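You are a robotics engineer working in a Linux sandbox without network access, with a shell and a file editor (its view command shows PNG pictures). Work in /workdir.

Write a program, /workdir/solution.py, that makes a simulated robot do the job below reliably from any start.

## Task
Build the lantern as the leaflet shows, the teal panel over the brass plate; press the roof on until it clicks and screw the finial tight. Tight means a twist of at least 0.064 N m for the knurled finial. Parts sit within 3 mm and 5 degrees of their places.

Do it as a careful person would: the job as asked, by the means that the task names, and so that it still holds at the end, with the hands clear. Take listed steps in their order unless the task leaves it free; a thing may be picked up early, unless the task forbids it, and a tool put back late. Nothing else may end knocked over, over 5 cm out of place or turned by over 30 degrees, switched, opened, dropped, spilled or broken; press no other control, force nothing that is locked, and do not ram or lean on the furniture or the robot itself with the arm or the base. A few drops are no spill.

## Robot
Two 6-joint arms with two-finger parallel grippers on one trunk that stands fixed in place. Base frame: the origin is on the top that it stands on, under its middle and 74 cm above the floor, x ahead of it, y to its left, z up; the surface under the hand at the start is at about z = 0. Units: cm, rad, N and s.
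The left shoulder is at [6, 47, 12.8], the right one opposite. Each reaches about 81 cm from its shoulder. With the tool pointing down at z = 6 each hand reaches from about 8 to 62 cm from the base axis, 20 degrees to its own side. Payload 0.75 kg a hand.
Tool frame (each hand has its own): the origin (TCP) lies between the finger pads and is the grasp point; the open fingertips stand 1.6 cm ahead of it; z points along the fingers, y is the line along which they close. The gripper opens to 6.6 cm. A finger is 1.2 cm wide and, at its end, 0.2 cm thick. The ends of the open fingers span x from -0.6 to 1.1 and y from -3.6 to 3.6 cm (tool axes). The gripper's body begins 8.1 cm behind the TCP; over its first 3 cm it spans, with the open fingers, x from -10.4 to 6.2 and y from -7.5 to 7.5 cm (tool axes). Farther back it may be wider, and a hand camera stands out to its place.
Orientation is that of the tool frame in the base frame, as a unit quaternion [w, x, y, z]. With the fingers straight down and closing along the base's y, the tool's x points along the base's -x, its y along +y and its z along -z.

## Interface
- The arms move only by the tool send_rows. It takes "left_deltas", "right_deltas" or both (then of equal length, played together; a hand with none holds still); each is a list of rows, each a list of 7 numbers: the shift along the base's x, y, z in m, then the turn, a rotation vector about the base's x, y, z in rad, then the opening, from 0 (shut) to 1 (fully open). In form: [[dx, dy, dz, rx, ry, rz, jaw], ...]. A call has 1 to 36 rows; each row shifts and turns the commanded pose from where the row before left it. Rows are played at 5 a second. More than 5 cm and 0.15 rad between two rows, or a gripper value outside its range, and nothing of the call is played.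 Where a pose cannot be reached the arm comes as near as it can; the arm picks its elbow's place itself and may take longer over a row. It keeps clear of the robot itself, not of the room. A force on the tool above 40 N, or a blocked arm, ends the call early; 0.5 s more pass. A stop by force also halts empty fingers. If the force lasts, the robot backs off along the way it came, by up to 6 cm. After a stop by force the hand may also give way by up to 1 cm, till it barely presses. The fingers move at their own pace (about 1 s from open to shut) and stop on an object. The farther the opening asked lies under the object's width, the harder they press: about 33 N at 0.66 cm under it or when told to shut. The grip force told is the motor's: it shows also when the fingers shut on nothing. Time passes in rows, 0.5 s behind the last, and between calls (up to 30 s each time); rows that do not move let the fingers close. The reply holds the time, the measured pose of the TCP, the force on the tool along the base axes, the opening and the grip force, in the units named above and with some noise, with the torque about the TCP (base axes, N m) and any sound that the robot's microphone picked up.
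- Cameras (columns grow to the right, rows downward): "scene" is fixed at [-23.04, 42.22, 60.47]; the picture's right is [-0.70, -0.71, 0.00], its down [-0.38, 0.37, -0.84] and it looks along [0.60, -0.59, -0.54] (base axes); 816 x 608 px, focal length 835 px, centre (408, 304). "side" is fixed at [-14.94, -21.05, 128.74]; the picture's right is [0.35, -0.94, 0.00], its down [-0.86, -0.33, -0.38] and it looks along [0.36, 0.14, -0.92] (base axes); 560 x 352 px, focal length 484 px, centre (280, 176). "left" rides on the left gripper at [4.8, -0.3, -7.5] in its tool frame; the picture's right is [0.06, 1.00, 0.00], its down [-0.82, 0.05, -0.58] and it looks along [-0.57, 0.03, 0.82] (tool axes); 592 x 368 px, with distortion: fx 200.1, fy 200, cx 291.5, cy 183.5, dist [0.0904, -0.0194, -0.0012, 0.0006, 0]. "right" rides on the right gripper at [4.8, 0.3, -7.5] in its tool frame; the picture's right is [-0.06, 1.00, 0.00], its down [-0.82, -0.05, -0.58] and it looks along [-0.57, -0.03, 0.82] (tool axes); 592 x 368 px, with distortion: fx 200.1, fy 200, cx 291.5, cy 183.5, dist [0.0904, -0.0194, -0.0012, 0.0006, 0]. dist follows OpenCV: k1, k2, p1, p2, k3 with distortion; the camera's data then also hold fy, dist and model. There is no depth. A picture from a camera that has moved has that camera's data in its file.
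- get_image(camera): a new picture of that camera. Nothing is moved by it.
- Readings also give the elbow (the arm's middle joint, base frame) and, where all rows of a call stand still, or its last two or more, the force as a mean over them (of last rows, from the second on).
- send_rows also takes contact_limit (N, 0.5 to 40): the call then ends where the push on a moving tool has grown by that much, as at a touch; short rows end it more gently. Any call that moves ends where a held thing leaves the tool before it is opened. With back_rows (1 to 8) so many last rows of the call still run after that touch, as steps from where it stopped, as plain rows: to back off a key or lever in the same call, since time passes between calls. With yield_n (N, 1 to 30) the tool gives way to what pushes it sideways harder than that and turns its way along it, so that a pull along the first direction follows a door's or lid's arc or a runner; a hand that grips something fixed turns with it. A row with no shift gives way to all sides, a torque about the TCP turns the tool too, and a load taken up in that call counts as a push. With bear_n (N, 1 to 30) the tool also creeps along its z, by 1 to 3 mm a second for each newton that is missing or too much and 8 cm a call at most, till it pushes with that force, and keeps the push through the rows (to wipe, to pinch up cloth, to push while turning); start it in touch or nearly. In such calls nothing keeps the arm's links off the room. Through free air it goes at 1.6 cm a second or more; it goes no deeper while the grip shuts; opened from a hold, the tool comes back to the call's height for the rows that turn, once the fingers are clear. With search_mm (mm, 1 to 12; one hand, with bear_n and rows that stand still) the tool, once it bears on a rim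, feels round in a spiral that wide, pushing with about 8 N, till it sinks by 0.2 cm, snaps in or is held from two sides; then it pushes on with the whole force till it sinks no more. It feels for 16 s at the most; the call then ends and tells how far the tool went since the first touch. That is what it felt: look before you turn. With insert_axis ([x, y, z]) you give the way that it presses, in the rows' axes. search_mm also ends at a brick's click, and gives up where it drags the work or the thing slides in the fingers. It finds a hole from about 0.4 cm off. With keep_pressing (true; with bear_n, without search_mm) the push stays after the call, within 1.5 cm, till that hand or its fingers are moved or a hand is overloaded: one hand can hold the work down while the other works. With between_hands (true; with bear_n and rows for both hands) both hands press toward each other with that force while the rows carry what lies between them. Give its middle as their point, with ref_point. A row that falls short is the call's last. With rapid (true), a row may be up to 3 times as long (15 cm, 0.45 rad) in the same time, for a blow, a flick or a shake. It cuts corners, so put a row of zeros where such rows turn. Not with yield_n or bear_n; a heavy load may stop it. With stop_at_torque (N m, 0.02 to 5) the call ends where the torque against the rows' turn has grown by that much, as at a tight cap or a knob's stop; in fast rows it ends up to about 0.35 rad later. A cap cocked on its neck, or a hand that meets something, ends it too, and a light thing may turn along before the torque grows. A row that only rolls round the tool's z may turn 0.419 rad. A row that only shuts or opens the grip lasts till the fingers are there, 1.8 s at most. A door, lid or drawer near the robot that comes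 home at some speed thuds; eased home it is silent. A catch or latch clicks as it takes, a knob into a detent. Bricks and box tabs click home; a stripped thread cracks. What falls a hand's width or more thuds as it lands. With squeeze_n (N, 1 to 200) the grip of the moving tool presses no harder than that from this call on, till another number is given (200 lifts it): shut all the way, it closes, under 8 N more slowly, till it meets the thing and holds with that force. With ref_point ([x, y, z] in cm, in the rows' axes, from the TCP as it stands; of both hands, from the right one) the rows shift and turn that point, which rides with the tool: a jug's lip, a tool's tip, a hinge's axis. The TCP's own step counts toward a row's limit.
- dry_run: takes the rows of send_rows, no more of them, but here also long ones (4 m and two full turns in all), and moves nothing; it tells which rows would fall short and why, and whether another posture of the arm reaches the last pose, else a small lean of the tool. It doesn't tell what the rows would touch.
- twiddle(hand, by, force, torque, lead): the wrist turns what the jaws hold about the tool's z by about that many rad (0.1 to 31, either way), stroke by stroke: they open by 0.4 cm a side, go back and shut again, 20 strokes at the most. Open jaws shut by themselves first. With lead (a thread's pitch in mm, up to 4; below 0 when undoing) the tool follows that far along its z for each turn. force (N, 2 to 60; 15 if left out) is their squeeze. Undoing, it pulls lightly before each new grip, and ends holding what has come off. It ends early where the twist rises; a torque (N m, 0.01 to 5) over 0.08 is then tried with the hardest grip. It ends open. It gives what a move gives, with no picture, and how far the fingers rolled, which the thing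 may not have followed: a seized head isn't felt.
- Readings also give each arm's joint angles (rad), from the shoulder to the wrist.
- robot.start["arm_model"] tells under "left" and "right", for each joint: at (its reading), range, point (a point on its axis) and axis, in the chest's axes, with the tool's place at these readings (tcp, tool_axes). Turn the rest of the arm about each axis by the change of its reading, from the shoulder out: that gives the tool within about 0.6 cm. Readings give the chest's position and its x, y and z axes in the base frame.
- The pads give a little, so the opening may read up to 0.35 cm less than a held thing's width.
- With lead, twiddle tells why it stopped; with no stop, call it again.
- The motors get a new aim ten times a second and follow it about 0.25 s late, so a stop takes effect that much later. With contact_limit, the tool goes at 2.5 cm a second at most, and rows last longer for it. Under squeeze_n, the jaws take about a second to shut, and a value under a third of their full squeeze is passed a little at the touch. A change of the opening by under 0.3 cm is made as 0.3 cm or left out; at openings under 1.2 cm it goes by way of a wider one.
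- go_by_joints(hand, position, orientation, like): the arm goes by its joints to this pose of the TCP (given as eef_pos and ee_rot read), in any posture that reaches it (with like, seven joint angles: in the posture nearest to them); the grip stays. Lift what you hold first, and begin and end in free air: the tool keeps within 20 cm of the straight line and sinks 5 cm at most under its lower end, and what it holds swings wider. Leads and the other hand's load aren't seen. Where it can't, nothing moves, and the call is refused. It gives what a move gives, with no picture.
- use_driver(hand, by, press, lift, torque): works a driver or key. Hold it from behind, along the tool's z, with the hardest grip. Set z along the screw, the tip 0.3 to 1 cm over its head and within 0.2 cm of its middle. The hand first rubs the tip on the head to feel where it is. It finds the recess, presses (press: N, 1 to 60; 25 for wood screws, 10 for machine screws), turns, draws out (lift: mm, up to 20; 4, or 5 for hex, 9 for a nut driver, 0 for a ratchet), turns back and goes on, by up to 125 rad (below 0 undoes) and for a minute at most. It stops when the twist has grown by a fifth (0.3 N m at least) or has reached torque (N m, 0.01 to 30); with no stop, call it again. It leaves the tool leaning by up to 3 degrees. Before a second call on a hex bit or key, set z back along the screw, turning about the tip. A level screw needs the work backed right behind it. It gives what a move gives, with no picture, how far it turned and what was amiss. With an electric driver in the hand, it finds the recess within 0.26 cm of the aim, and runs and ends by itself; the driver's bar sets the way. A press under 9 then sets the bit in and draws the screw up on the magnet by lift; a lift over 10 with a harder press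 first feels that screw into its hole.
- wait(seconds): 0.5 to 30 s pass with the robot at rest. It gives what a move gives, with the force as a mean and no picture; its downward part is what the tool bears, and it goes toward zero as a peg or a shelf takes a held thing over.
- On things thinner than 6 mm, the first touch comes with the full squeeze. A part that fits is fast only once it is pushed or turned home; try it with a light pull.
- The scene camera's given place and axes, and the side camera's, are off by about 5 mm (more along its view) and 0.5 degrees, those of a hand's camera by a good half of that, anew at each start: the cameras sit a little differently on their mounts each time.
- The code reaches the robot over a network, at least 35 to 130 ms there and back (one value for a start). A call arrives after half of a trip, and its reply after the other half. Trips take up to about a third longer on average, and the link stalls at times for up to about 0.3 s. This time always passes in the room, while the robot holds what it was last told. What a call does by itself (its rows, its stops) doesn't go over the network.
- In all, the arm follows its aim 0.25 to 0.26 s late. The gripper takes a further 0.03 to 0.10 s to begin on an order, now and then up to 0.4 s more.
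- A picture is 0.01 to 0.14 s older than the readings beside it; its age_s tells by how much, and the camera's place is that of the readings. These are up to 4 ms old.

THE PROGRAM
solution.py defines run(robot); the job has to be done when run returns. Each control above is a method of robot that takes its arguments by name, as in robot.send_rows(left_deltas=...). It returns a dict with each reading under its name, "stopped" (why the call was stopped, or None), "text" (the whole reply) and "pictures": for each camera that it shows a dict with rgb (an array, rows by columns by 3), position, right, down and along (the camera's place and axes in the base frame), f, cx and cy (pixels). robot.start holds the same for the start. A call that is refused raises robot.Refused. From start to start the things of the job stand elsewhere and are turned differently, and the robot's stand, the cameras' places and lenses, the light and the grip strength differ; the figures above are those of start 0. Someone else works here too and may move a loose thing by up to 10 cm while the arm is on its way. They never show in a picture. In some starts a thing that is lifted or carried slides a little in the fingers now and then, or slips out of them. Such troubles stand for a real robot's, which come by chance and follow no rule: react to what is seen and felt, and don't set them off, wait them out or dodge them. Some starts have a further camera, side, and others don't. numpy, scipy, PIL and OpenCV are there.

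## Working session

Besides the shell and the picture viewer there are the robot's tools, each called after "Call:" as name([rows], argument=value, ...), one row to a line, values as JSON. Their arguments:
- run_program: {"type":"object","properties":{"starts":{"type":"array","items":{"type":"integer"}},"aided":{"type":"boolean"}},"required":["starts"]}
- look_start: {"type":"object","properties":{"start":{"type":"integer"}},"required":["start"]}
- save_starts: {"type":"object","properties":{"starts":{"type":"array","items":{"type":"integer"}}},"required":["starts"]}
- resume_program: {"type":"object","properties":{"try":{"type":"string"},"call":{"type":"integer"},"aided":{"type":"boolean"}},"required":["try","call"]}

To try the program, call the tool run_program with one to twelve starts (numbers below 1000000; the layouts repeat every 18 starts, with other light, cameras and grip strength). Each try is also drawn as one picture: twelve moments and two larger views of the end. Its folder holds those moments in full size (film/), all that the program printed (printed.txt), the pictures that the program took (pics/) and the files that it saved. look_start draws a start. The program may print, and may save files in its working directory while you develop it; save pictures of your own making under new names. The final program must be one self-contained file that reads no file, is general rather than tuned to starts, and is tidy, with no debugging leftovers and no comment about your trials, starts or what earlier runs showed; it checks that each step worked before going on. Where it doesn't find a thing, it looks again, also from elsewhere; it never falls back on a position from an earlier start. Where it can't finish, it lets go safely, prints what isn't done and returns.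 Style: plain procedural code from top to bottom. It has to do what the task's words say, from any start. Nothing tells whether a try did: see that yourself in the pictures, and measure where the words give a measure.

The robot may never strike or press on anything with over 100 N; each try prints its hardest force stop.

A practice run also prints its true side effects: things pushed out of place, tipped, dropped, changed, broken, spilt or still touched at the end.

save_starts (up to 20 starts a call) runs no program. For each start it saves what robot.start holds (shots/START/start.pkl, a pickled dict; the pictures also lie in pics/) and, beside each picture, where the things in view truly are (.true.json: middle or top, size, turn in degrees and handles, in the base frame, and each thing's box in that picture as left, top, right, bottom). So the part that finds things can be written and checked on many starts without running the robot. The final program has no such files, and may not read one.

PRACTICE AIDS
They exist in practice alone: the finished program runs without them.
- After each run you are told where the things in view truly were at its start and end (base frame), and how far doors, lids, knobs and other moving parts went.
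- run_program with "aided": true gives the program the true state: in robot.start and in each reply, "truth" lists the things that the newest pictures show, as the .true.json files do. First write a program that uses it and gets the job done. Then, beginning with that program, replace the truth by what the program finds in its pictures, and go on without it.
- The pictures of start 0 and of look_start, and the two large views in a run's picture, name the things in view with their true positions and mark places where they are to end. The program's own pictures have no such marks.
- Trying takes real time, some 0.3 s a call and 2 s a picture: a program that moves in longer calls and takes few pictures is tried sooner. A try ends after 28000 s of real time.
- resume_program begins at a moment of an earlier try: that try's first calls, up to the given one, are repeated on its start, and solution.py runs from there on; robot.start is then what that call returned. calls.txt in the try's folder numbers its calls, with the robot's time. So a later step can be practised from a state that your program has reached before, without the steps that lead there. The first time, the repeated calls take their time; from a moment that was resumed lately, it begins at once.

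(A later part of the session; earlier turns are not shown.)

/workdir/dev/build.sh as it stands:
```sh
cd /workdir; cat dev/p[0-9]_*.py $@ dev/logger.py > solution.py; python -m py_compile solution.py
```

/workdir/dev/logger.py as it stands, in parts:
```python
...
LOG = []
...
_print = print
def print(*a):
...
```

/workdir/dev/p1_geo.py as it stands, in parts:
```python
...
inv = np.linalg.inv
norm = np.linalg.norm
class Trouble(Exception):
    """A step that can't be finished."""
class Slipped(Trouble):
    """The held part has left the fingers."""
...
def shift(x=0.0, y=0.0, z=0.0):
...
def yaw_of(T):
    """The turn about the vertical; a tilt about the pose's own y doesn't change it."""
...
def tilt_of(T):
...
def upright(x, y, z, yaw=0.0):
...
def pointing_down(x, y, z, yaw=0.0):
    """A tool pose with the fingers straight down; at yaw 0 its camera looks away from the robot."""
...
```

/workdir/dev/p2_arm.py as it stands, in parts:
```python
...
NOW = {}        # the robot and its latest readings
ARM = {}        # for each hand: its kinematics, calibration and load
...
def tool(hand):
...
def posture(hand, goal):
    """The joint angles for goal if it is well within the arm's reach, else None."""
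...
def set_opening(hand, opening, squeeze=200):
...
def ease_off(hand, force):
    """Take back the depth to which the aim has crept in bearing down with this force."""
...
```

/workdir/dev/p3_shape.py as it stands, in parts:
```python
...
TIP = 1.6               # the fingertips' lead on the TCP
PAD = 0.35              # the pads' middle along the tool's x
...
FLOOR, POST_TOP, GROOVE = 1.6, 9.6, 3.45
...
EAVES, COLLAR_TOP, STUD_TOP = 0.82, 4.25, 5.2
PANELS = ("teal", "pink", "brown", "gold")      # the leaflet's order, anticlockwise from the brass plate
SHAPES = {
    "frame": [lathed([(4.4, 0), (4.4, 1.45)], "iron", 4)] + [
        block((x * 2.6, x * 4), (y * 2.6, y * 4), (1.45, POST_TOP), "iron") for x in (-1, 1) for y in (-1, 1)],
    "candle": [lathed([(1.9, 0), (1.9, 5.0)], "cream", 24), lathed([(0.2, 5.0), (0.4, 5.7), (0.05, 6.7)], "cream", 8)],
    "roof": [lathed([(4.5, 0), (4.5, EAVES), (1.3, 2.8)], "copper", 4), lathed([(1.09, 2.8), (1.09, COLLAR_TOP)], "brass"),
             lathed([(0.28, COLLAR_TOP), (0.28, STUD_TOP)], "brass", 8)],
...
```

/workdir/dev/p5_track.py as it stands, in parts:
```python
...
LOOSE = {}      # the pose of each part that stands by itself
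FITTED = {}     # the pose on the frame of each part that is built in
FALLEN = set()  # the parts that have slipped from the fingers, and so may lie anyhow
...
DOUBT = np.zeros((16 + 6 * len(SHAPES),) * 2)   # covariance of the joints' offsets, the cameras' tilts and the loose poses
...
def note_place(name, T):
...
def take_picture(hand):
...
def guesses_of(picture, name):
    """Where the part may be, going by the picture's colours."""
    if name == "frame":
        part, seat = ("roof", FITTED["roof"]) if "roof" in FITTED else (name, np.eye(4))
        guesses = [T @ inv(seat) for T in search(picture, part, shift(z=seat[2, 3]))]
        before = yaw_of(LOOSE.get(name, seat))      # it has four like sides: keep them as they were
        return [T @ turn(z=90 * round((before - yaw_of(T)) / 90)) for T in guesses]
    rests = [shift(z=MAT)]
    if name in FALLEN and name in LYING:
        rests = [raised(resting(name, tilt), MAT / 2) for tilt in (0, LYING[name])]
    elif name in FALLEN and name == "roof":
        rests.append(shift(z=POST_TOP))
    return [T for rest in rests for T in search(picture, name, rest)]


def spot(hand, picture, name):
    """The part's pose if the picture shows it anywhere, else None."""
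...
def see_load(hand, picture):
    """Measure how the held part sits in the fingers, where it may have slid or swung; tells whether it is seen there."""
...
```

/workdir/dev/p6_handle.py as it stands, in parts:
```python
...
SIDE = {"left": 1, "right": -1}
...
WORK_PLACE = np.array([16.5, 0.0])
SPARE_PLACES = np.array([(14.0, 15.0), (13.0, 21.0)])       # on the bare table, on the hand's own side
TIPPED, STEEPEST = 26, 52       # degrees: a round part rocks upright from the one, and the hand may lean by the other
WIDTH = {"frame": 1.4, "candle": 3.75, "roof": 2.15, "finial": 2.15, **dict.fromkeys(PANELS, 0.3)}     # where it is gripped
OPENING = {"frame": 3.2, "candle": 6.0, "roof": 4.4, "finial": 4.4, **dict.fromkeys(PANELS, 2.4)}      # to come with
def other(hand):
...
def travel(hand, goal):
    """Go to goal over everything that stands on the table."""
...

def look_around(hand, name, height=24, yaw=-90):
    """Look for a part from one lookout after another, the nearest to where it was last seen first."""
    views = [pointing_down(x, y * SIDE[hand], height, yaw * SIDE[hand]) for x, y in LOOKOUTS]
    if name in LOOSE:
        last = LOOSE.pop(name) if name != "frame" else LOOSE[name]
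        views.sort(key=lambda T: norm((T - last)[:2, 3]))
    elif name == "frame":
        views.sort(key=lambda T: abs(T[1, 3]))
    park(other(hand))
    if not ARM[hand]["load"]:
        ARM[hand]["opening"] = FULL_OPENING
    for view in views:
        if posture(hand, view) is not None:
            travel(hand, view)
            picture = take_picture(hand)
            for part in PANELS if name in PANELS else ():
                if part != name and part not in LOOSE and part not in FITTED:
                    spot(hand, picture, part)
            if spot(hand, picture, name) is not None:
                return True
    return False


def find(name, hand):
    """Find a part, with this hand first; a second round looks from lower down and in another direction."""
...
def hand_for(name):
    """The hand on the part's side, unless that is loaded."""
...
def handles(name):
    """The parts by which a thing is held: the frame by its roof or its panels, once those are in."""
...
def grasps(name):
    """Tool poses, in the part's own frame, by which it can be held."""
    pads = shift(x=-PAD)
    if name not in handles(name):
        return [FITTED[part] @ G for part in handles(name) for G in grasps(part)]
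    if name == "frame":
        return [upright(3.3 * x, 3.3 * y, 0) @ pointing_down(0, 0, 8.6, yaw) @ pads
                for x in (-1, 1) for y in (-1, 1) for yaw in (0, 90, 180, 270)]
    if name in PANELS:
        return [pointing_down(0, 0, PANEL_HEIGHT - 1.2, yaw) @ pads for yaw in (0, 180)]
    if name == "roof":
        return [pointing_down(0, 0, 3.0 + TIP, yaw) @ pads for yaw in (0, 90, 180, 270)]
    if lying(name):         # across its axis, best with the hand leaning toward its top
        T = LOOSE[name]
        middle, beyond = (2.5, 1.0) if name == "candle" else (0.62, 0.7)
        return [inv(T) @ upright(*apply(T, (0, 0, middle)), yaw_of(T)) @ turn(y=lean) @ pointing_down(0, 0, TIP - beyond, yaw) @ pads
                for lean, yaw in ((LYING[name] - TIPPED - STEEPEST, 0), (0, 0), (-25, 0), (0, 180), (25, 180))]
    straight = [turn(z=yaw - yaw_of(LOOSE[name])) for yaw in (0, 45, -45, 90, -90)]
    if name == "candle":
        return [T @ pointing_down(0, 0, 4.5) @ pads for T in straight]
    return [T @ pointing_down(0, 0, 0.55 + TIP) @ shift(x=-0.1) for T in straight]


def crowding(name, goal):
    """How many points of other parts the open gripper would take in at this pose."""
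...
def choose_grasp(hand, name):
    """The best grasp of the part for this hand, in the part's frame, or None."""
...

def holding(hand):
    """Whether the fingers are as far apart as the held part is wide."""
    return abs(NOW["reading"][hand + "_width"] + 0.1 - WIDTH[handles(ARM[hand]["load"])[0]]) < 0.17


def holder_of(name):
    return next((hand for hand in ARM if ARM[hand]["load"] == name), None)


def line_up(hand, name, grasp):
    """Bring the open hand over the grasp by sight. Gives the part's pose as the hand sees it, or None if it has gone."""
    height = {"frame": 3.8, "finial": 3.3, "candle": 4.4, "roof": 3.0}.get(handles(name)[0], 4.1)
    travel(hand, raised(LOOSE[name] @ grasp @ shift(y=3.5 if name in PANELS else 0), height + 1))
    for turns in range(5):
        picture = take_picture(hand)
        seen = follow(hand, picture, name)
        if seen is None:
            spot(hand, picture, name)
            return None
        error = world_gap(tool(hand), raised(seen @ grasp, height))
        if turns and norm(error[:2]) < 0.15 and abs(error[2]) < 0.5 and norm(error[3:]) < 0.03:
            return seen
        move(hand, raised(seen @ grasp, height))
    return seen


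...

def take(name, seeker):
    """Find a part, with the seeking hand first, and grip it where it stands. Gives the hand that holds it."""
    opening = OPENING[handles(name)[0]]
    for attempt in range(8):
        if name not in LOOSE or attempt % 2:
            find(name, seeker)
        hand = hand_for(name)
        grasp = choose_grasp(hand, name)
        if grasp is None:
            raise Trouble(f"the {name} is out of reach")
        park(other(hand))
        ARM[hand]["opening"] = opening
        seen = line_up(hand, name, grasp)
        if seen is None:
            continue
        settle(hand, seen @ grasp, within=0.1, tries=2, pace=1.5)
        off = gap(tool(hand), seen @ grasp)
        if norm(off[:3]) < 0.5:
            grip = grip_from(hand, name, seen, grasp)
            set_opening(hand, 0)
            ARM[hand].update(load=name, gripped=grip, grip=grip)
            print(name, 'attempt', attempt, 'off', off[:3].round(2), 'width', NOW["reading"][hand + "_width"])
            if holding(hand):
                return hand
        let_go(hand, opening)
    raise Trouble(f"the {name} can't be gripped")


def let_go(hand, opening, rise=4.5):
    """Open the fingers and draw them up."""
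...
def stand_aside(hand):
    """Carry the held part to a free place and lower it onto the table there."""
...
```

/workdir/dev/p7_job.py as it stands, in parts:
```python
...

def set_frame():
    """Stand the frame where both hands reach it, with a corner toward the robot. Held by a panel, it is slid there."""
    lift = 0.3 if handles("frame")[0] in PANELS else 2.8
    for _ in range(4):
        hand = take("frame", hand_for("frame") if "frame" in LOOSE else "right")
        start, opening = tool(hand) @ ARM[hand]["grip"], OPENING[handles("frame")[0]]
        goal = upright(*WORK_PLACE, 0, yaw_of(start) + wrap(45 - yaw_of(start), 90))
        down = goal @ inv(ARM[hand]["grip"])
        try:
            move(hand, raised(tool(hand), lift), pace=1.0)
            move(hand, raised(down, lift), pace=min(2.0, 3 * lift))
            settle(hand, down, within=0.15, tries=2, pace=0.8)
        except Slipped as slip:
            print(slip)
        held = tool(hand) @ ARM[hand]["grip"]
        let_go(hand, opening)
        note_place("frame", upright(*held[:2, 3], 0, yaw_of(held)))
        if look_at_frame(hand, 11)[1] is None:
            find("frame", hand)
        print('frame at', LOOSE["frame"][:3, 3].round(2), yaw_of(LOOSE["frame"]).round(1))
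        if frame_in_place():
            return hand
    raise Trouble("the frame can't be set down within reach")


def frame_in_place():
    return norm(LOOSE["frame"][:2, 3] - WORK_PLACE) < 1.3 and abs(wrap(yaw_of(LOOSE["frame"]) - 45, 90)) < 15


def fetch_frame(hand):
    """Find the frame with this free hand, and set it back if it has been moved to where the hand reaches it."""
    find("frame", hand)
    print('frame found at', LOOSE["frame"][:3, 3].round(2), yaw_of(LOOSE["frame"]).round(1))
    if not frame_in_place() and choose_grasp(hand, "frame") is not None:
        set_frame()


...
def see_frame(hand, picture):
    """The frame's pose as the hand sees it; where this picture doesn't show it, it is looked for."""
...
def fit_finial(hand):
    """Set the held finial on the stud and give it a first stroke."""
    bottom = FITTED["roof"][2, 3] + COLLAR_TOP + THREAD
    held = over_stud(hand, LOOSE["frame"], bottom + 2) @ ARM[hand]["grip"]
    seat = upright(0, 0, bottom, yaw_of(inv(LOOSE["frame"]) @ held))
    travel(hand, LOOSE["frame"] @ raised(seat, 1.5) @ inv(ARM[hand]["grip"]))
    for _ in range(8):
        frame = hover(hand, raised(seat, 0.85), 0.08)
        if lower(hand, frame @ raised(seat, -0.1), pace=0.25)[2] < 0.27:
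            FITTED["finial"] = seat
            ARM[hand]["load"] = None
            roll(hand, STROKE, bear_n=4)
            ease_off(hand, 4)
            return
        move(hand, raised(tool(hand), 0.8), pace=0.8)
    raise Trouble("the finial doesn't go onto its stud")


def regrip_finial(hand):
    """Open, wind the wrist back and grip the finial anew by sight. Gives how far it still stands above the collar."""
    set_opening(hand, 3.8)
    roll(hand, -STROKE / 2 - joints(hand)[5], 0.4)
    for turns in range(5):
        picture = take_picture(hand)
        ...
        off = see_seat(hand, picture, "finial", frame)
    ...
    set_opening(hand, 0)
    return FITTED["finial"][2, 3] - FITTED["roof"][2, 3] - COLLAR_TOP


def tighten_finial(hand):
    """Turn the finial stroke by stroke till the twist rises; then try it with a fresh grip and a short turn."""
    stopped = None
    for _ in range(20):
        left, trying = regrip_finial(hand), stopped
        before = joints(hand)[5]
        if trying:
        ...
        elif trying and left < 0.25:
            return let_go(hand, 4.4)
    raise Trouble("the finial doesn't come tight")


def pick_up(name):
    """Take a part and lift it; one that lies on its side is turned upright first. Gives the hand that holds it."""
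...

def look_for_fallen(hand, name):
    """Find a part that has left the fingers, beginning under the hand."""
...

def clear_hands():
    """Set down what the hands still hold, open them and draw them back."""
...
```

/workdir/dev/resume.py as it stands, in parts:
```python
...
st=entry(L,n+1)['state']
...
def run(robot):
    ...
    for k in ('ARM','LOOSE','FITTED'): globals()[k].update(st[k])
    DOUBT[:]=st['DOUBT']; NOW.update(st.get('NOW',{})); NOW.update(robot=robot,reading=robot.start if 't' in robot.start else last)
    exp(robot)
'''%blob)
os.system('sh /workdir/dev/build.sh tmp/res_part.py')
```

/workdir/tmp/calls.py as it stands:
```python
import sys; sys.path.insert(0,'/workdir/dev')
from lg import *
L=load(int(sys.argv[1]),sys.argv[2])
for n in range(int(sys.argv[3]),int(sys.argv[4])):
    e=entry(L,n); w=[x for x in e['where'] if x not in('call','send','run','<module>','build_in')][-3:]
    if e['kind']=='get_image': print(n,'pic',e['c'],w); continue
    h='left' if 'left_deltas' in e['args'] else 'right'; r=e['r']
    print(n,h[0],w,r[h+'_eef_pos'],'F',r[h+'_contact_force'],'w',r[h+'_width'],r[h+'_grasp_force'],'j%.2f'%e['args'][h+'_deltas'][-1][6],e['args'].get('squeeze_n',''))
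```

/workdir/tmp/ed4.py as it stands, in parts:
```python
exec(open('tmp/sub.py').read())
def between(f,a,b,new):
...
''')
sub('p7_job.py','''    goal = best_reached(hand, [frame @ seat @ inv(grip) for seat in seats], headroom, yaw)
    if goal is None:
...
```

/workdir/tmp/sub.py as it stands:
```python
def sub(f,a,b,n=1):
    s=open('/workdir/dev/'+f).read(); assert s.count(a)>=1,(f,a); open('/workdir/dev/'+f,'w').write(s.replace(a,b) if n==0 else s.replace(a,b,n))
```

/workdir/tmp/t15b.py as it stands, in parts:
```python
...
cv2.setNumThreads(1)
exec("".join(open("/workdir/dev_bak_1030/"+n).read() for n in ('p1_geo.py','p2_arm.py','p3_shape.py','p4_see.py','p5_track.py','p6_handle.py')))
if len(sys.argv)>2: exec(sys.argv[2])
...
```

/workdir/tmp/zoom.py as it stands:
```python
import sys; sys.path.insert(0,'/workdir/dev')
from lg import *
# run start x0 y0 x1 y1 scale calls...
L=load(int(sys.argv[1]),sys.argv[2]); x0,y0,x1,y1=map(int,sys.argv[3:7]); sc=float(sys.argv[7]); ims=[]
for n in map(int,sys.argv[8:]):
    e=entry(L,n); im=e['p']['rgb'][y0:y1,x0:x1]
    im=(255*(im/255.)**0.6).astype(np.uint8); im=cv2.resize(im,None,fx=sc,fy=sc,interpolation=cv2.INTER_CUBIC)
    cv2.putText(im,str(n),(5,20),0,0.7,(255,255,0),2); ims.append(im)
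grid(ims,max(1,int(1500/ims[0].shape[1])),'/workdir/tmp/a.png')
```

Call:
resume_program(try="033_start48", call=197)

```text
start 48: the program ran to its end; ended at 405 s after 39 calls; force stops 1, the hardest at 57 N; side effects: none; picture: runs/037_start48/film.png
truly, at the start (base frame, cm): lantern frame middle [27.4, -4.4, 4.8], turned 71.0 degrees; teal lantern panel middle [36.5, 24.6, 4.5], turned -88.0 degrees; pink lantern panel middle [26.3, 24.3, 4.5], turned -88.0 degrees; brown lantern panel middle [41.2, 24.7, 4.5], turned -88.0 degrees; gold lantern panel middle [31.2, 24.4, 4.5], turned -88.0 degrees; battery candle middle [27.3, -23.4, 3.9], turned -90.0 degrees; lantern roof middle [37.3, -30.3, 3.2], turned -90.0 degrees; knurled finial middle [26.8, -32.4, 2.1], turned -90.0 degrees; panel tray middle [33.9, 24.5, 0.9], turned -88.0 degrees; lantern tray middle [32.8, -29.3, 0.6], turned -90.0 degrees; fretwork lantern leaflet middle [59.7, -0.1, 13.3], turned -89.0 degrees; pink t-shirt middle [31.5, 50.7, 2.2], its own corners (two of the hem, then the upper outer ends) [[33.8, 45.6, 0.3], [30.9, 51.1, 0.2], [37.7, 53.9, 0.1], [20.0, 46.3, 0.2]], the middle of its top edge [28.0, 55.2, 0.2], 22% lying open
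truly, at the end (base frame, cm): lantern frame middle [16.5, -0.1, 4.8], turned 43.0 degrees; teal lantern panel middle [18.8, -2.5, 5.6], turned 43.0 degrees; pink lantern panel middle [18.9, 2.3, 5.6], turned -47.0 degrees; brown lantern panel middle [14.1, 2.5, 5.6], turned 44.0 degrees; gold lantern panel middle [13.9, -2.5, 5.6], turned -46.0 degrees; lantern roof middle [16.4, -0.1, 11.6], turned -46.0 degrees; knurled finial middle [21.7, 3.4, 0.9], turned -97.0 degrees; lantern tray middle [32.8, -29.3, 0.6], turned -90.0 degrees; panel tray middle [33.9, 24.5, 0.9], turned -88.0 degrees; fretwork lantern leaflet middle [59.7, -0.1, 13.3], turned -89.0 degrees
Trouble('the left arm was stopped on its way')
real 42 s, cpu 3 s
```

```bash
cd /workdir && cut -c1-200 runs/037_start48/dbg.txt | grep -v "^ *File\|^    \|Traceback"; python tmp/calls.py 37 48 1 40 | cut -c1-120
```

```text
 10 finial attempt 0 off [ 0.04 -0.02 -0.14] width 2.06
 14   tipped [ 0.1  -0.03 -0.01 -0.   -0.    0.01] 51.398878268236714
 28 finial attempt 0 off [-0.02  0.09  0.08] width 2.06
 31 the finial slipped out of the fingers
 32    [call 32: heard: thud]
 39    [call 39 send_rows stopped: stopped in row 14 (left hand): the force on the tool passed its limit at 57 N (the readings are from after the stop); the commanded pose is now the measured one]
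 39    [call 39: stops so far: 1, the hardest at 57 N]
 39    [call 39: stopped in row 14 (left hand): the force on the tool passed its limit at 57 N (the readings are from after the stop); the commanded pose is now the measured one]
<run_path>.Trouble: the left arm was stopped on its way
1 r ['look_for_fallen', 'let_go', 'set_opening'] [26.73, -32.19, 17.62] F [-0.6, -0.6, 1.4] w 4.38 0.0 j0.67 200
2 r ['look_for_fallen', 'let_go', 'move'] [26.71, -32.23, 18.43] F [-0.1, -1.8, -3.0] w 4.38 0.1 j0.67 
3 r ['look_around', 'travel', 'move'] [34.67, -32.83, 24.09] F [0.0, 0.0, -1.3] w 6.58 0.0 j1.00 
4 pic right ['<genexpr>', 'look_around', 'take_picture']
5 r ['line_up', 'travel', 'move'] [26.13, -29.06, 6.67] F [0.1, 0.4, 1.1] w 4.38 0.1 j0.67 
6 pic right ['take', 'line_up', 'take_picture']
7 r ['take', 'line_up', 'move'] [26.27, -28.84, 5.91] F [1.9, 2.8, 0.8] w 4.38 0.1 j0.67 
8 pic right ['take', 'line_up', 'take_picture']
9 r ['take', 'settle', 'move'] [26.13, -28.94, 2.53] F [-0.8, 1.2, -0.7] w 4.38 0.2 j0.67 
10 r ['pick_up', 'take', 'set_opening'] [26.14, -28.93, 2.52] F [0.6, 0.0, 0.6] w 2.06 30.8 j0.00 200
11 r ['exp', 'pick_up', 'move'] [26.13, -28.89, 4.76] F [-0.2, -1.3, -4.0] w 2.06 31.3 j0.00 
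12 r ['turn_upright', 'travel', 'move'] [12.65, -21.23, 5.2] F [0.2, -0.5, -0.1] w 2.06 31.0 j0.00 
13 r ['pick_up', 'turn_upright', 'move'] [12.62, -21.52, 4.52] F [-3.5, 3.2, -5.2] w 2.06 31.4 j0.00 
14 r ['pick_up', 'turn_upright', 'move'] [12.75, -21.58, 2.0] F [-2.9, 1.7, -4.2] w 2.06 30.9 j0.00 
15 pic right ['pick_up', 'turn_upright', 'take_picture']
16 r ['turn_upright', 'let_go', 'set_opening'] [12.75, -21.57, 2.01] F [1.8, -1.3, 2.0] w 4.38 0.0 j0.67 200
17 r ['turn_upright', 'let_go', 'move'] [12.65, -21.71, 7.9] F [0.1, 1.0, -1.3] w 4.38 0.1 j0.67 
18 r ['pick_up', 'turn_upright', 'move'] [12.69, -21.03, 9.94] F [-1.1, -1.1, -1.9] w 4.38 0.1 j0.67 
19 r ['look_around', 'travel', 'move'] [22.7, -21.05, 24.17] F [2.9, 3.2, 1.6] w 6.58 0.1 j1.00 
20 pic right ['<genexpr>', 'look_around', 'take_picture']
21 r ['line_up', 'travel', 'move'] [12.68, -21.76, 6.99] F [0.0, 2.2, 1.9] w 4.38 0.0 j0.67 
22 pic right ['take', 'line_up', 'take_picture']
23 r ['take', 'line_up', 'move'] [12.34, -21.69, 5.6] F [0.2, 0.4, -0.4] w 4.38 0.1 j0.67 
24 pic right ['take', 'line_up', 'take_picture']
25 r ['take', 'line_up', 'move'] [12.44, -21.67, 5.59] F [-0.3, -2.4, -0.4] w 4.38 0.0 j0.67 
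26 pic right ['take', 'line_up', 'take_picture']
27 r ['take', 'settle', 'move'] [12.43, -21.71, 2.32] F [-0.2, -0.8, 1.0] w 4.38 0.0 j0.67 
28 r ['pick_up', 'take', 'set_opening'] [12.44, -21.7, 2.33] F [-0.2, -1.0, -0.1] w 2.06 31.1 j0.00 200
29 r ['exp', 'pick_up', 'move'] [12.37, -21.67, 4.67] F [-0.5, -1.8, -2.7] w 2.06 31.9 j0.00 
30 r ['fit_finial', 'travel', 'move'] [15.8, -4.57, 19.52] F [-2.0, -12.5, -5.4] w 2.06 31.6 j0.00 
31 r ['fit_finial', 'travel', 'move'] [16.66, -0.17, 18.62] F [-0.9, -1.0, 0.5] w 1.22 31.2 j0.00 
32 r ['look_for_fallen', 'let_go', 'set_opening'] [16.65, -0.18, 18.52] F [1.0, 5.0, 4.0] w 4.41 0.1 j0.67 200
33 r ['look_for_fallen', 'let_go', 'move'] [16.69, -0.22, 19.12] F [0.0, 2.1, 0.3] w 4.41 0.0 j0.67 
34 r ['look_around', 'travel', 'move'] [17.88, -3.12, 24.02] F [0.6, 2.1, 1.4] w 6.61 0.0 j1.00 
35 pic right ['<genexpr>', 'look_around', 'take_picture']
36 r ['look_around', 'travel', 'move'] [27.62, -3.24, 24.53] F [-3.9, -7.6, -5.5] w 6.61 0.1 j1.00 
37 pic right ['<genexpr>', 'look_around', 'take_picture']
38 r ['park', 'travel', 'move'] [32.65, -29.82, 23.75] F [1.0, 0.2, -1.3] w 6.61 0.1 j1.00 
39 l ['line_up', 'travel', 'move'] [23.15, 2.2, 12.23] F [-4.3, 11.7, -3.6] w 4.38 0.1 j0.67 
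```

View /workdir/runs/037_start48/film.png

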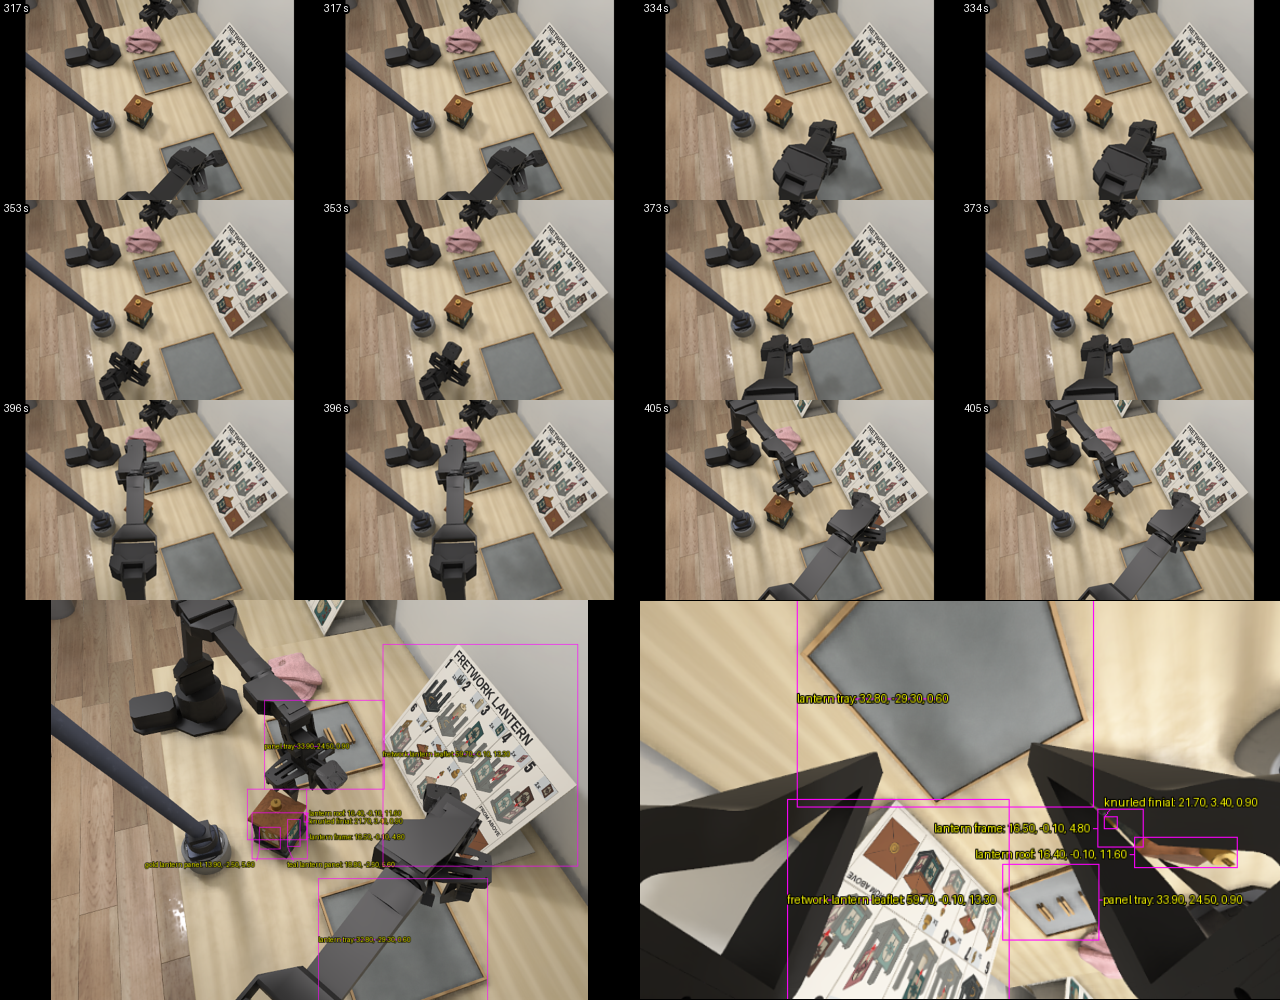

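```bash
cd /workdir && cat > tmp/ed5.py <<'EOF'
exec(open('tmp/sub.py').read())
def between(f,a,b,new):
    s=open('/workdir/dev/'+f).read(); i=s.index(a); j=s.index(b,i) if b else len(s); open('/workdir/dev/'+f,'w').write(s[:i]+new+s[j:])
sub('p6_handle.py','pointing_down(0, 0, 0.55 + TIP)','pointing_down(0, 0, 0.2 + TIP)')
sub('p6_handle.py','"finial": 3.3,','"finial": 3.6,')
between('p6_handle.py','def holding(','def holder_of','''def holding(hand):
    """Whether the fingers are as far apart as they should be on the held part."""
    return abs(NOW["reading"][hand + "_width"] - ARM[hand]["width"]) < 0.17


''')
sub('p6_handle.py','''def take(name, seeker):
    """Find a part, with the seeking hand first, and grip it where it stands. Gives the hand that holds it."""''','''def take(name, seeker, taker=None):
    """Find a part, with the seeking hand first, and grip it with the taker or the hand on its side. Gives that hand."""''')
sub('p6_handle.py','hand = hand_for(name)','hand = taker or hand_for(name)')
sub('p6_handle.py','''            ARM[hand].update(load=name, gripped=grip, grip=grip)
''','''            ARM[hand].update(load=name, gripped=grip, grip=grip, width=WIDTH[handles(name)[0]])
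''')
sub('p6_handle.py','''WIDTH = {"frame": 1.4, "candle": 3.75, "roof": 2.15, "finial": 2.15, **dict.fromkeys(PANELS, 0.3)}     # where it is gripped''','''WIDTH = {"frame": 1.3, "candle": 3.65, "roof": 2.05, "finial": 2.05, **dict.fromkeys(PANELS, 0.2)}     # as read in the grip''')
sub('p6_handle.py','''SPARE_PLACES = ''','''SIDE_PLACE = np.array([11.5, 12.0])                         # where the frame waits while a part beside it is picked up
SPARE_PLACES = ''')
sub('p5_track.py','''    elif name in FALLEN and name == "roof":
        rests.append(shift(z=POST_TOP))
''','''    if name in FALLEN and name in ("candle", "roof"):       # it may have fallen on the frame
        rests.append(shift(z=FLOOR if name == "candle" else POST_TOP))
''')
sub('p7_job.py','''def set_frame():
    """Stand the frame where both hands reach it, with a corner toward the robot. Held by a panel, it is slid there."""''','''def set_frame(place=WORK_PLACE, taker=None):
    """Stand the frame on a place, with a corner toward the robot. Held by a panel, it is slid there."""''')
sub('p7_job.py','''if "frame" in LOOSE else "right")''','''if "frame" in LOOSE else "right", taker)''')
sub('p7_job.py','goal = upright(*WORK_PLACE,','goal = upright(*place,')
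sub('p7_job.py','''        if frame_in_place():
            return hand
    raise Trouble("the frame can't be set down within reach")''','''        if frame_is_at(place):
            return hand
    raise Trouble("the frame can't be set in its place")''')
sub('p7_job.py','''def frame_in_place():
    return norm(LOOSE["frame"][:2, 3] - WORK_PLACE)''','''def frame_is_at(place):
    return norm(LOOSE["frame"][:2, 3] - place)''')
sub('p7_job.py','not frame_in_place()','not frame_is_at(WORK_PLACE)')
between('p7_job.py','def look_for_fallen(','def clear_hands','''def recover(hand, name):
    """Find a part that has slid out of its grip, and make room to take it. If it's caught by its top, set it down first."""
    arm, width = ARM[hand], NOW["reading"][hand + "_width"]
    FALLEN.add(name)
    if width > 0.35:
        top = max(body["corners"][:, 2].max() for body in SHAPES[name])
        arm.update(width=width, grip=inv(pointing_down(-PAD, 0, top - 1.2 + TIP)))
        stand_aside(hand)
    note_place(name, tool(hand) @ arm["grip"])
    let_go(hand, OPENING[name], 2)
    find(name, hand)
    hand = hand_for(name)
    grasp = choose_grasp(hand, name)
    print('  fallen', LOOSE[name][:3, 3].round(2), tilt_of(LOOSE[name]), yaw_of(LOOSE[name]), None if grasp is None else crowding(name, LOOSE[name] @ grasp))
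    if grasp is not None and crowding(name, LOOSE[name] @ grasp) and norm((LOOSE[name] - LOOSE["frame"])[:2, 3]) < 20:
        set_frame(SIDE_PLACE * (1, -SIDE[hand]), other(hand))
        find(name, hand)


def build_in(name, fit_part, *arguments):
    """Take a part and fit it. Where it slips, it is taken again; where the frame is astray, that is fetched back."""
    for _ in range(8):
        hand = holder_of(name)
        try:
            if hand and holding(hand):
                fetch_frame(other(hand))
            else:
                if hand:
                    recover(hand, name)
                hand = pick_up(name)
            fit_part(hand, *arguments)
            return hand
        except (Astray, Slipped) as trouble:
            print(trouble)
    raise Trouble(f"the {name} can't be brought to the frame")


''')
# the logger keeps FALLEN too
s=open('dev/resume.py').read()
s=s.replace("    DOUBT[:]=st['DOUBT'];","    FALLEN.update(st.get('FALLEN',()))\n    for a in ARM.values(): a.setdefault('width',WIDTH.get(a['load']))\n    DOUBT[:]=st['DOUBT'];")
open('dev/resume.py','w').write(s)
EOF
python tmp/ed5.py
cat > tmp/e4.py <<'EOF'
def exp(robot):
    NOW['heard']=''
    name=ARM['right']['load']
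    if name=='finial' and NOW['reading']['right_width']>0.35 and DROP:
        ARM['right']['load']=None; set_opening('right',4.4); set_opening('right',0); ARM['right']['load']=name
    if name=='roof': build_in('roof',fit_roof)
    else: tighten_finial(build_in('finial',fit_finial))
    clear_hands()
DROP=True
EOF
python - <<'EOF'
# state from run 37 after its call 31; the resumed try carries the calls of the try it resumed
import subprocess
print(open('/workdir/runs/037_start48/calls.txt').read()[-1500:-900])
EOF
```

```text
ows
169 275.1 s send_rows
170 275.2 s get_image
171 277.8 s send_rows
172 279.2 s send_rows
173 280.6 s send_rows
174 282.6 s send_rows
175 282.7 s get_image
176 285.6 s send_rows
177 288.2 s send_rows
178 289.2 s send_rows
179 290.7 s send_rows
180 292.9 s send_rows
181 294.8 s send_rows
182 297.6 s send_rows
183 297.8 s get_image
184 299.7 s send_rows
185 299.8 s get_image
186 302.3 s send_rows
187 302.4 s get_image
188 304.3 s send_rows
189 304.4 s get_image
190 309.7 s send_rows
191 309.8 s get_image
192 311.4 s send_rows
193 311.5 s get_image
194 313.4 s send_rows
195 314.9 s send_rows
19
```

```bash
cd /workdir && python dev/resume.py 37 48 31 tmp/e4.py
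```

```text
(no output)
```

Call:
resume_program(try="037_start48", call=228)

```text
start 48: the program ran to its end; ended at 643 s after 132 calls; force stops 0; side effects: none; picture: runs/038_start48/film.png
truly, at the start (base frame, cm): lantern frame middle [27.4, -4.4, 4.8], turned 71.0 degrees; teal lantern panel middle [36.5, 24.6, 4.5], turned -88.0 degrees; pink lantern panel middle [26.3, 24.3, 4.5], turned -88.0 degrees; brown lantern panel middle [41.2, 24.7, 4.5], turned -88.0 degrees; gold lantern panel middle [31.2, 24.4, 4.5], turned -88.0 degrees; battery candle middle [27.3, -23.4, 3.9], turned -90.0 degrees; lantern roof middle [37.3, -30.3, 3.2], turned -90.0 degrees; knurled finial middle [26.8, -32.4, 2.1], turned -90.0 degrees; panel tray middle [33.9, 24.5, 0.9], turned -88.0 degrees; lantern tray middle [32.8, -29.3, 0.6], turned -90.0 degrees; fretwork lantern leaflet middle [59.7, -0.1, 13.3], turned -89.0 degrees; pink t-shirt middle [31.5, 50.7, 2.2], its own corners (two of the hem, then the upper outer ends) [[33.8, 45.6, 0.3], [30.9, 51.1, 0.2], [37.7, 53.9, 0.1], [20.0, 46.3, 0.2]], the middle of its top edge [28.0, 55.2, 0.2], 22% lying open
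truly, at the end (base frame, cm): lantern frame middle [15.6, -1.1, 4.8], turned 28.0 degrees; teal lantern panel middle [17.2, -4.0, 5.6], turned 28.0 degrees; brown lantern panel middle [14.0, 2.0, 5.6], turned 28.0 degrees; gold lantern panel middle [12.6, -2.7, 5.6], turned -62.0 degrees; lantern roof middle [15.6, -1.0, 11.6], turned -62.0 degrees; knurled finial middle [15.6, -1.0, 14.9], turned 38.0 degrees; panel tray middle [33.9, 24.5, 0.9], turned -88.0 degrees; lantern tray middle [32.8, -29.3, 0.6], turned -90.0 degrees; pink t-shirt middle [31.5, 50.7, 2.2], its own corners (two of the hem, then the upper outer ends) [[33.8, 45.6, 0.3], [30.9, 51.1, 0.2], [37.7, 53.9, 0.1], [20.0, 46.3, 0.2]], the middle of its top edge [28.0, 55.2, 0.2], 22% lying open; fretwork lantern leaflet middle [59.7, -0.1, 13.3], turned -89.0 degrees
real 174 s, cpu 14 s
```

```bash
cd /workdir && cut -c1-160 runs/038_start48/dbg.txt | grep -v "^ *File\|Traceback\|regrip\|stroke\|\[call [0-9]*: stop" | head -50
```

```text
 26 finial attempt 1 off [-0.   -0.06  0.14] width 2.06
 31   tipped [ 0.04 -0.08  0.11 -0.   -0.   -0.  ] 50.07659366216258
 45 finial attempt 0 off [ 0.02  0.   -0.01] width 2.09
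 53   hover 2 True [ 0.02 -0.02 -0.15] grip [ 0.12 -0.01  2.04] 
 55   lower [-0.12  0.15  0.02] 
124    [call 124 send_rows stopped: stopped in row 22 (right hand): the torque grew by the amount asked; the commanded pose is now the measured one]
129    [call 129 send_rows stopped: stopped in row 4 (right hand): the torque grew by the amount asked; the commanded pose is now the measured one]
```

```bash
cd /workdir && cat > tmp/e4.py <<'EOF'
def exp(robot):
    NOW['heard']=''
    name='finial'; LOOSE.pop(name,None); ARM['right'].update(opening=0,width=2.05)
    if DROP:
        set_opening('right',4.4); set_opening('right',0)
    ARM['right']['load']=name
    hand=build_in('finial',fit_finial)
    if DROP: tighten_finial(hand)
    clear_hands()
DROP=True
EOF
python dev/resume.py 37 48 31 tmp/e4.py; cat > tmp/d.sh <<'EOF'
for f in runs/$(printf %03d $1)_start${2:-*}/dbg.txt; do echo $f; cut -c1-150 $f | grep -v "^ *File\|Traceback\|regrip\|stroke\|\[call [0-9]*: stop" | head -${3:-50}; done
EOF
```

```text
(no output)
```

Call:
resume_program(try="037_start48", call=228)

```text
start 48: the program ran to its end; ended at 863 s after 250 calls; force stops 0; side effects: none; picture: runs/039_start48/film.png
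truly, at the start (base frame, cm): lantern frame middle [27.4, -4.4, 4.8], turned 71.0 degrees; teal lantern panel middle [36.5, 24.6, 4.5], turned -88.0 degrees; pink lantern panel middle [26.3, 24.3, 4.5], turned -88.0 degrees; brown lantern panel middle [41.2, 24.7, 4.5], turned -88.0 degrees; gold lantern panel middle [31.2, 24.4, 4.5], turned -88.0 degrees; battery candle middle [27.3, -23.4, 3.9], turned -90.0 degrees; lantern roof middle [37.3, -30.3, 3.2], turned -90.0 degrees; knurled finial middle [26.8, -32.4, 2.1], turned -90.0 degrees; panel tray middle [33.9, 24.5, 0.9], turned -88.0 degrees; lantern tray middle [32.8, -29.3, 0.6], turned -90.0 degrees; fretwork lantern leaflet middle [59.7, -0.1, 13.3], turned -89.0 degrees; pink t-shirt middle [31.5, 50.7, 2.2], its own corners (two of the hem, then the upper outer ends) [[33.8, 45.6, 0.3], [30.9, 51.1, 0.2], [37.7, 53.9, 0.1], [20.0, 46.3, 0.2]], the middle of its top edge [28.0, 55.2, 0.2], 22% lying open
truly, at the end (base frame, cm): lantern frame middle [16.1, 0.4, 4.8], turned 40.0 degrees; teal lantern panel middle [18.4, -2.2, 5.6], turned 41.0 degrees; pink lantern panel middle [18.7, 2.6, 5.6], turned -49.0 degrees; brown lantern panel middle [13.9, 3.0, 5.6], turned 40.0 degrees; lantern roof middle [16.1, 0.4, 11.6], turned -49.0 degrees; knurled finial middle [-1.0, 28.3, 0.9], turned -64.0 degrees; panel tray middle [33.9, 24.5, 0.9], turned -88.0 degrees; pink t-shirt middle [31.5, 50.7, 2.2], its own corners (two of the hem, then the upper outer ends) [[33.8, 45.6, 0.3], [30.9, 51.1, 0.2], [37.7, 53.9, 0.1], [20.0, 46.3, 0.2]], the middle of its top edge [28.0, 55.2, 0.2], 22% lying open; lantern tray middle [32.8, -29.3, 0.6], turned -90.0 degrees; fretwork lantern leaflet middle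 [59.7, -0.1, 13.3], turned -89.0 degrees
Trouble("the finial doesn't come tight")
real 276 s, cpu 19 s
```

```bash
cd /workdir && sh tmp/d.sh 39
```

```text
runs/039_start48/dbg.txt
 16   fallen [ 10.29 -26.2    0.27] 3.6508783112079617 2.6493429709923104 0
 26 finial attempt 0 off [0.04 0.01 0.13] width 2.06
 40   hover 5 True [ 0.05  0.07 -0.11] grip [0.13 0.   2.37] 
 42   lower [-0.07  0.01  0.27] 
    _run(_Logged(robot))
    ~~~~^^^^^^^^^^^^^^^^
    exp(robot)
    ~~~^^^^^^^
    if DROP: tighten_finial(hand)
             ~~~~~~~~~~~~~~^^^^^^
    raise Trouble("the finial doesn't come tight")
<run_path>.Trouble: the finial doesn't come tight
```

```bash
cd /workdir && grep "regrip\|stroke\|heard" runs/039_start48/dbg.txt | head -8 | cut -c1-120; python tmp/calls.py 39 48 1 50 | grep -v pic | cut -c1-110 | sed "s/'//g"; python tmp/zoom.py 39 48 196 40 396 220 1.2 24 30 34 40 42 47
```

```text
 51   regrip 2 z 13.90 [0.14 0.74] 
 53   stroke 4.99 M 0.01 w 0.0 z 15.70 left 0.65
 59   regrip 1 z 13.90 [0.1  0.72] 
 61   stroke 4.99 M 0.02 w 0.0 z 15.76 left 0.65
 71   regrip 3 z 13.90 [0.12 0.74] 
 73   stroke 4.99 M 0.02 w 0.0 z 15.74 left 0.65
 83   regrip 3 z 13.90 [0.1  0.74] 
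 85   stroke 4.99 M 0.03 w 0.0 z 15.78 left 0.65
1 r [exp, set_opening] [13.43, -16.25, 19.03] F [-0.2, 0.4, 1.3] w 4.35 0.0 j0.67 200
2 r [exp, set_opening] [13.43, -16.25, 19.03] F [0.7, 0.1, 0.4] w 0.0 18.9 j0.00 200
3 r [recover, let_go, set_opening] [13.43, -16.25, 19.03] F [0.8, 0.7, -0.1] w 4.44 0.0 j0.67 200
4 r [recover, let_go, move] [13.46, -16.35, 20.56] F [0.0, 2.1, 1.9] w 4.44 0.0 j0.67 
5 r [look_around, travel, move] [17.84, -12.12, 23.89] F [-0.3, -0.2, 0.3] w 6.61 0.0 j1.00 
7 r [look_around, travel, move] [22.67, -20.88, 23.83] F [2.0, 3.6, 1.2] w 6.61 0.0 j1.00 
9 r [look_around, travel, move] [17.63, -3.3, 24.61] F [-0.9, -6.6, -3.5] w 6.61 0.1 j1.00 
11 r [look_around, travel, move] [27.67, -12.86, 23.84] F [-1.9, -3.0, -5.4] w 6.61 0.1 j1.00 
13 r [look_around, travel, move] [27.75, -3.41, 24.64] F [2.3, 4.3, 3.5] w 6.61 0.1 j1.00 
15 r [look_around, travel, move] [32.51, -23.8, 23.77] F [-0.7, -1.1, -4.7] w 6.61 0.0 j1.00 
17 r [line_up, travel, move] [10.18, -26.43, 7.02] F [-1.1, 1.4, 1.3] w 4.41 0.0 j0.67 
19 r [take, line_up, move] [10.2, -26.31, 5.7] F [0.7, 1.7, 2.8] w 4.41 0.0 j0.67 
21 r [take, line_up, move] [10.09, -26.56, 5.67] F [-0.3, 2.0, -3.7] w 4.41 0.1 j0.67 
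23 r [take, line_up, move] [10.14, -26.49, 5.76] F [-0.1, 0.4, -2.8] w 4.41 0.2 j0.67 
25 r [take, settle, move] [10.22, -26.39, 2.33] F [0.0, -2.0, 1.2] w 4.41 0.1 j0.67 
28 r [fit_finial, travel, move] [15.17, -5.75, 19.09] F [-3.0, -12.2, -5.7] w 2.06 31.0 j0.00 
29 r [fit_finial, travel, move] [16.61, -0.41, 17.64] F [-0.9, -3.2, -2.2] w 2.06 30.8 j0.00 
31 r [hover, carry, move] [16.37, -0.39, 16.67] F [1.1, 4.0, -1.3] w 2.06 31.2 j0.00 
33 r [hover, carry, move] [16.41, -0.41, 17.72] F [1.1, 4.0, 2.0] w 2.06 30.7 j0.00 
35 r [hover, carry, move] [16.32, -0.36, 17.46] F [-3.3, -11.0, -4.8] w 2.06 30.6 j0.00 
37 r [hover, carry, move] [16.54, -0.25, 17.44] F [3.2, 9.0, 3.8] w 2.06 31.1 j0.00 
39 r [hover, carry, move] [16.47, -0.43, 17.29] F [-1.0, -8.4, -5.1] w 2.06 31.9 j0.00 
41 r [lower, carry, move] [16.41, -0.34, 16.63] F [0.4, -2.3, 1.1] w 2.06 31.3 j0.00 
43 r [exp, fit_finial, roll] [16.67, -0.19, 16.6] F [4.4, 13.6, 14.3] w 2.06 30.9 j0.00 
44 r [exp, fit_finial, ease_off] [16.55, -0.44, 16.76] F [-3.6, -14.0, -5.6] w 2.06 31.3 j0.00 
45 r [tighten_finial, regrip_finial, set_opening] [16.55, -0.44, 16.75] F [0.7, 2.9, 1.0] w 3.77 0.1 j0.
46 r [tighten_finial, regrip_finial, roll] [16.36, -0.37, 16.15] F [-1.4, -6.4, -3.2] w 3.77 0.0 j0.58 
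48 r [tighten_finial, regrip_finial, move] [16.47, -0.26, 17.09] F [-3.3, -9.1, -3.3] w 3.77 0.1 j0.58 
```

View /workdir/tmp/a.png

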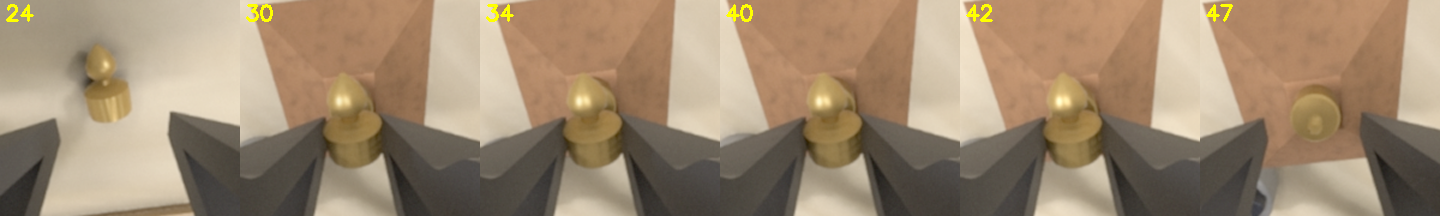

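```bash
cd /workdir && tail -n 3 runs/039_start48/calls.txt; sed -n '226,232p;266,270p' runs/039_start48/calls.txt; cat > tmp/e5.py <<'EOF'
def exp(robot):
    NOW['heard']=''; hand='right'; seat=None
    for k in range(1):
        P=take_picture(hand); see_load(hand,P); f=see_frame(hand,P)
        _print('believed',(inv(f)@tool(hand)@ARM[hand]['grip'])[:3,3],tilt_of(tool(hand)@ARM[hand]['grip']),'grip',ARM[hand]['grip'][:3,3],NOW['share'],tool(hand)[:3,3],f[:3,3],yaw_of(f))
        _print([t for t in LOG[-1]['r']['truth'] if 'finial' in t['name'] or 'roof' in t['name']])
EOF
python dev/resume.py 39 48 41 tmp/e5.py
```

```text
476 854.5 s send_rows
477 862.1 s send_rows
478 863.1 s send_rows
226 376.2 s send_rows
227 384.1 s send_rows
228 381.6 s send_rows
229 383.6 s send_rows
230 385.2 s send_rows
231 386.8 s send_rows
232 388.4 s send_rows
266 438.9 s get_image
267 440.5 s send_rows
268 440.6 s get_image
269 442.9 s send_rows
270 443.0 s get_image
```

Call:
resume_program(try="039_start48", call=269, aided=true)

```text
start 48: the program ran to its end; ended at 443 s after 1 calls; force stops 0; side effects: lan finial is still touched; picture: runs/040_start48/film.png
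truly, at the start (base frame, cm): lantern frame middle [27.4, -4.4, 4.8], turned 71.0 degrees; teal lantern panel middle [36.5, 24.6, 4.5], turned -88.0 degrees; pink lantern panel middle [26.3, 24.3, 4.5], turned -88.0 degrees; brown lantern panel middle [41.2, 24.7, 4.5], turned -88.0 degrees; gold lantern panel middle [31.2, 24.4, 4.5], turned -88.0 degrees; battery candle middle [27.3, -23.4, 3.9], turned -90.0 degrees; lantern roof middle [37.3, -30.3, 3.2], turned -90.0 degrees; knurled finial middle [26.8, -32.4, 2.1], turned -90.0 degrees; panel tray middle [33.9, 24.5, 0.9], turned -88.0 degrees; lantern tray middle [32.8, -29.3, 0.6], turned -90.0 degrees; fretwork lantern leaflet middle [59.7, -0.1, 13.3], turned -89.0 degrees; pink t-shirt middle [31.5, 50.7, 2.2], its own corners (two of the hem, then the upper outer ends) [[33.8, 45.6, 0.3], [30.9, 51.1, 0.2], [37.7, 53.9, 0.1], [20.0, 46.3, 0.2]], the middle of its top edge [28.0, 55.2, 0.2], 22% lying open
truly, at the end (base frame, cm): lantern frame middle [16.4, -0.1, 4.8], turned 43.0 degrees; teal lantern panel middle [18.8, -2.5, 5.6], turned 43.0 degrees; pink lantern panel middle [18.9, 2.4, 5.6], turned -47.0 degrees; brown lantern panel middle [14.1, 2.5, 5.6], turned 43.0 degrees; lantern roof middle [16.4, 0.0, 11.6], turned -46.0 degrees; knurled finial middle [17.1, 0.5, 15.4], turned 151.0 degrees; panel tray middle [33.9, 24.5, 0.9], turned -88.0 degrees; pink t-shirt middle [31.5, 50.7, 2.2], its own corners (two of the hem, then the upper outer ends) [[33.8, 45.6, 0.3], [30.9, 51.1, 0.2], [37.7, 53.9, 0.1], [20.0, 46.3, 0.2]], the middle of its top edge [28.0, 55.2, 0.2], 22% lying open; lantern tray middle [32.8, -29.3, 0.6], turned -90.0 degrees; fretwork lantern leaflet middle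 [59.7, -0.1, 13.3], turned -89.0 degrees
believed [ 0.11  0.02 14.25] 0.9323662833006627 grip [ 0.17 -0.    2.2 ] 0.6048617936912376 [16.68 -0.12 16.46] [16.65 -0.11  0.  ] 43.66890857775559
[{'name': 'lantern roof', 'centre': [16.4, 0.0, 11.6], 'size': [9.0, 9.0, 5.2], 'yaw': -46.0, 'tilt': 0, 'foot_top_z': [9.0, 14.2]}, {'name': 'knurled finial', 'centre': [17.1, 0.5, 15.4], 'size': [2.2, 2.2, 3.1], 'yaw': 151.0, 'tilt': 83, 'foot_top_z': [13.8, 17.0]}]
real 1 s, cpu 1 s
```

```bash
cd /workdir && cat > tmp/ed6.py <<'EOF'
exec(open('tmp/sub.py').read())
def between(f,a,b,new):
    s=open('/workdir/dev/'+f).read(); i=s.index(a); j=s.index(b,i) if b else len(s); open('/workdir/dev/'+f,'w').write(s[:i]+new+s[j:])
sub('p6_handle.py','''            if spot(hand, picture, name) is not None:
                return True''','''            if spot(hand, picture, name) is not None and (name not in FALLEN or spot_from_above(hand, name)):
                return True''')
sub('p6_handle.py','''def look_around(''','''def spot_from_above(hand, name):
    """Look straight down at a fallen part: seen aslant, one that lies looks like one that stands."""
    view = pointing_down(*LOOSE.pop(name)[:2, 3], 19, -70 * SIDE[hand])
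    if posture(hand, view) is None:
        return False
    travel(hand, view)
    return spot(hand, take_picture(hand), name) is not None


def look_around(''')
sub('p7_job.py','''    """Set the held finial on the stud and give it a first stroke."""''','''    """Set the held finial on the stud, give it a first stroke and grip it anew."""''')
sub('p7_job.py','''            ease_off(hand, 4)
            return
''','''            ease_off(hand, 4)
            return regrip_finial(hand)
''')
sub('p7_job.py',''' Gives how far it still stands above the collar."""''','''"""''')
sub('p7_job.py','''    return FITTED["finial"][2, 3] - FITTED["roof"][2, 3] - COLLAR_TOP
''','''    if NOW["reading"][hand + "_width"] < 0.3:
        del FITTED["finial"]
        ARM[hand]["load"] = "finial"
        raise Slipped("the finial has fallen off its stud")
''')
sub('p7_job.py','''    stopped = None
    for _ in range(20):
        left, trying = regrip_finial(hand), stopped
''','''    stopped = None
    for _ in range(20):
        left, trying = FITTED["finial"][2, 3] - FITTED["roof"][2, 3] - COLLAR_TOP, stopped
''')
sub('p7_job.py','''            return let_go(hand, 4.4)
''','''            return let_go(hand, 4.4)
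        regrip_finial(hand)
''')
EOF
python tmp/ed6.py
cat > tmp/e4.py <<'EOF'
def exp(robot):
    NOW['heard']=''
    hand='right'; ARM[hand]['load']=None; LOOSE.pop('finial',None); set_opening(hand,4.4); set_opening(hand,0); ARM[hand]['load']='finial'
    hand=build_in('finial',fit_finial)
    tighten_finial(hand)
    clear_hands()
EOF
python dev/resume.py 39 48 41 tmp/e4.py
```

```text
(no output)
```

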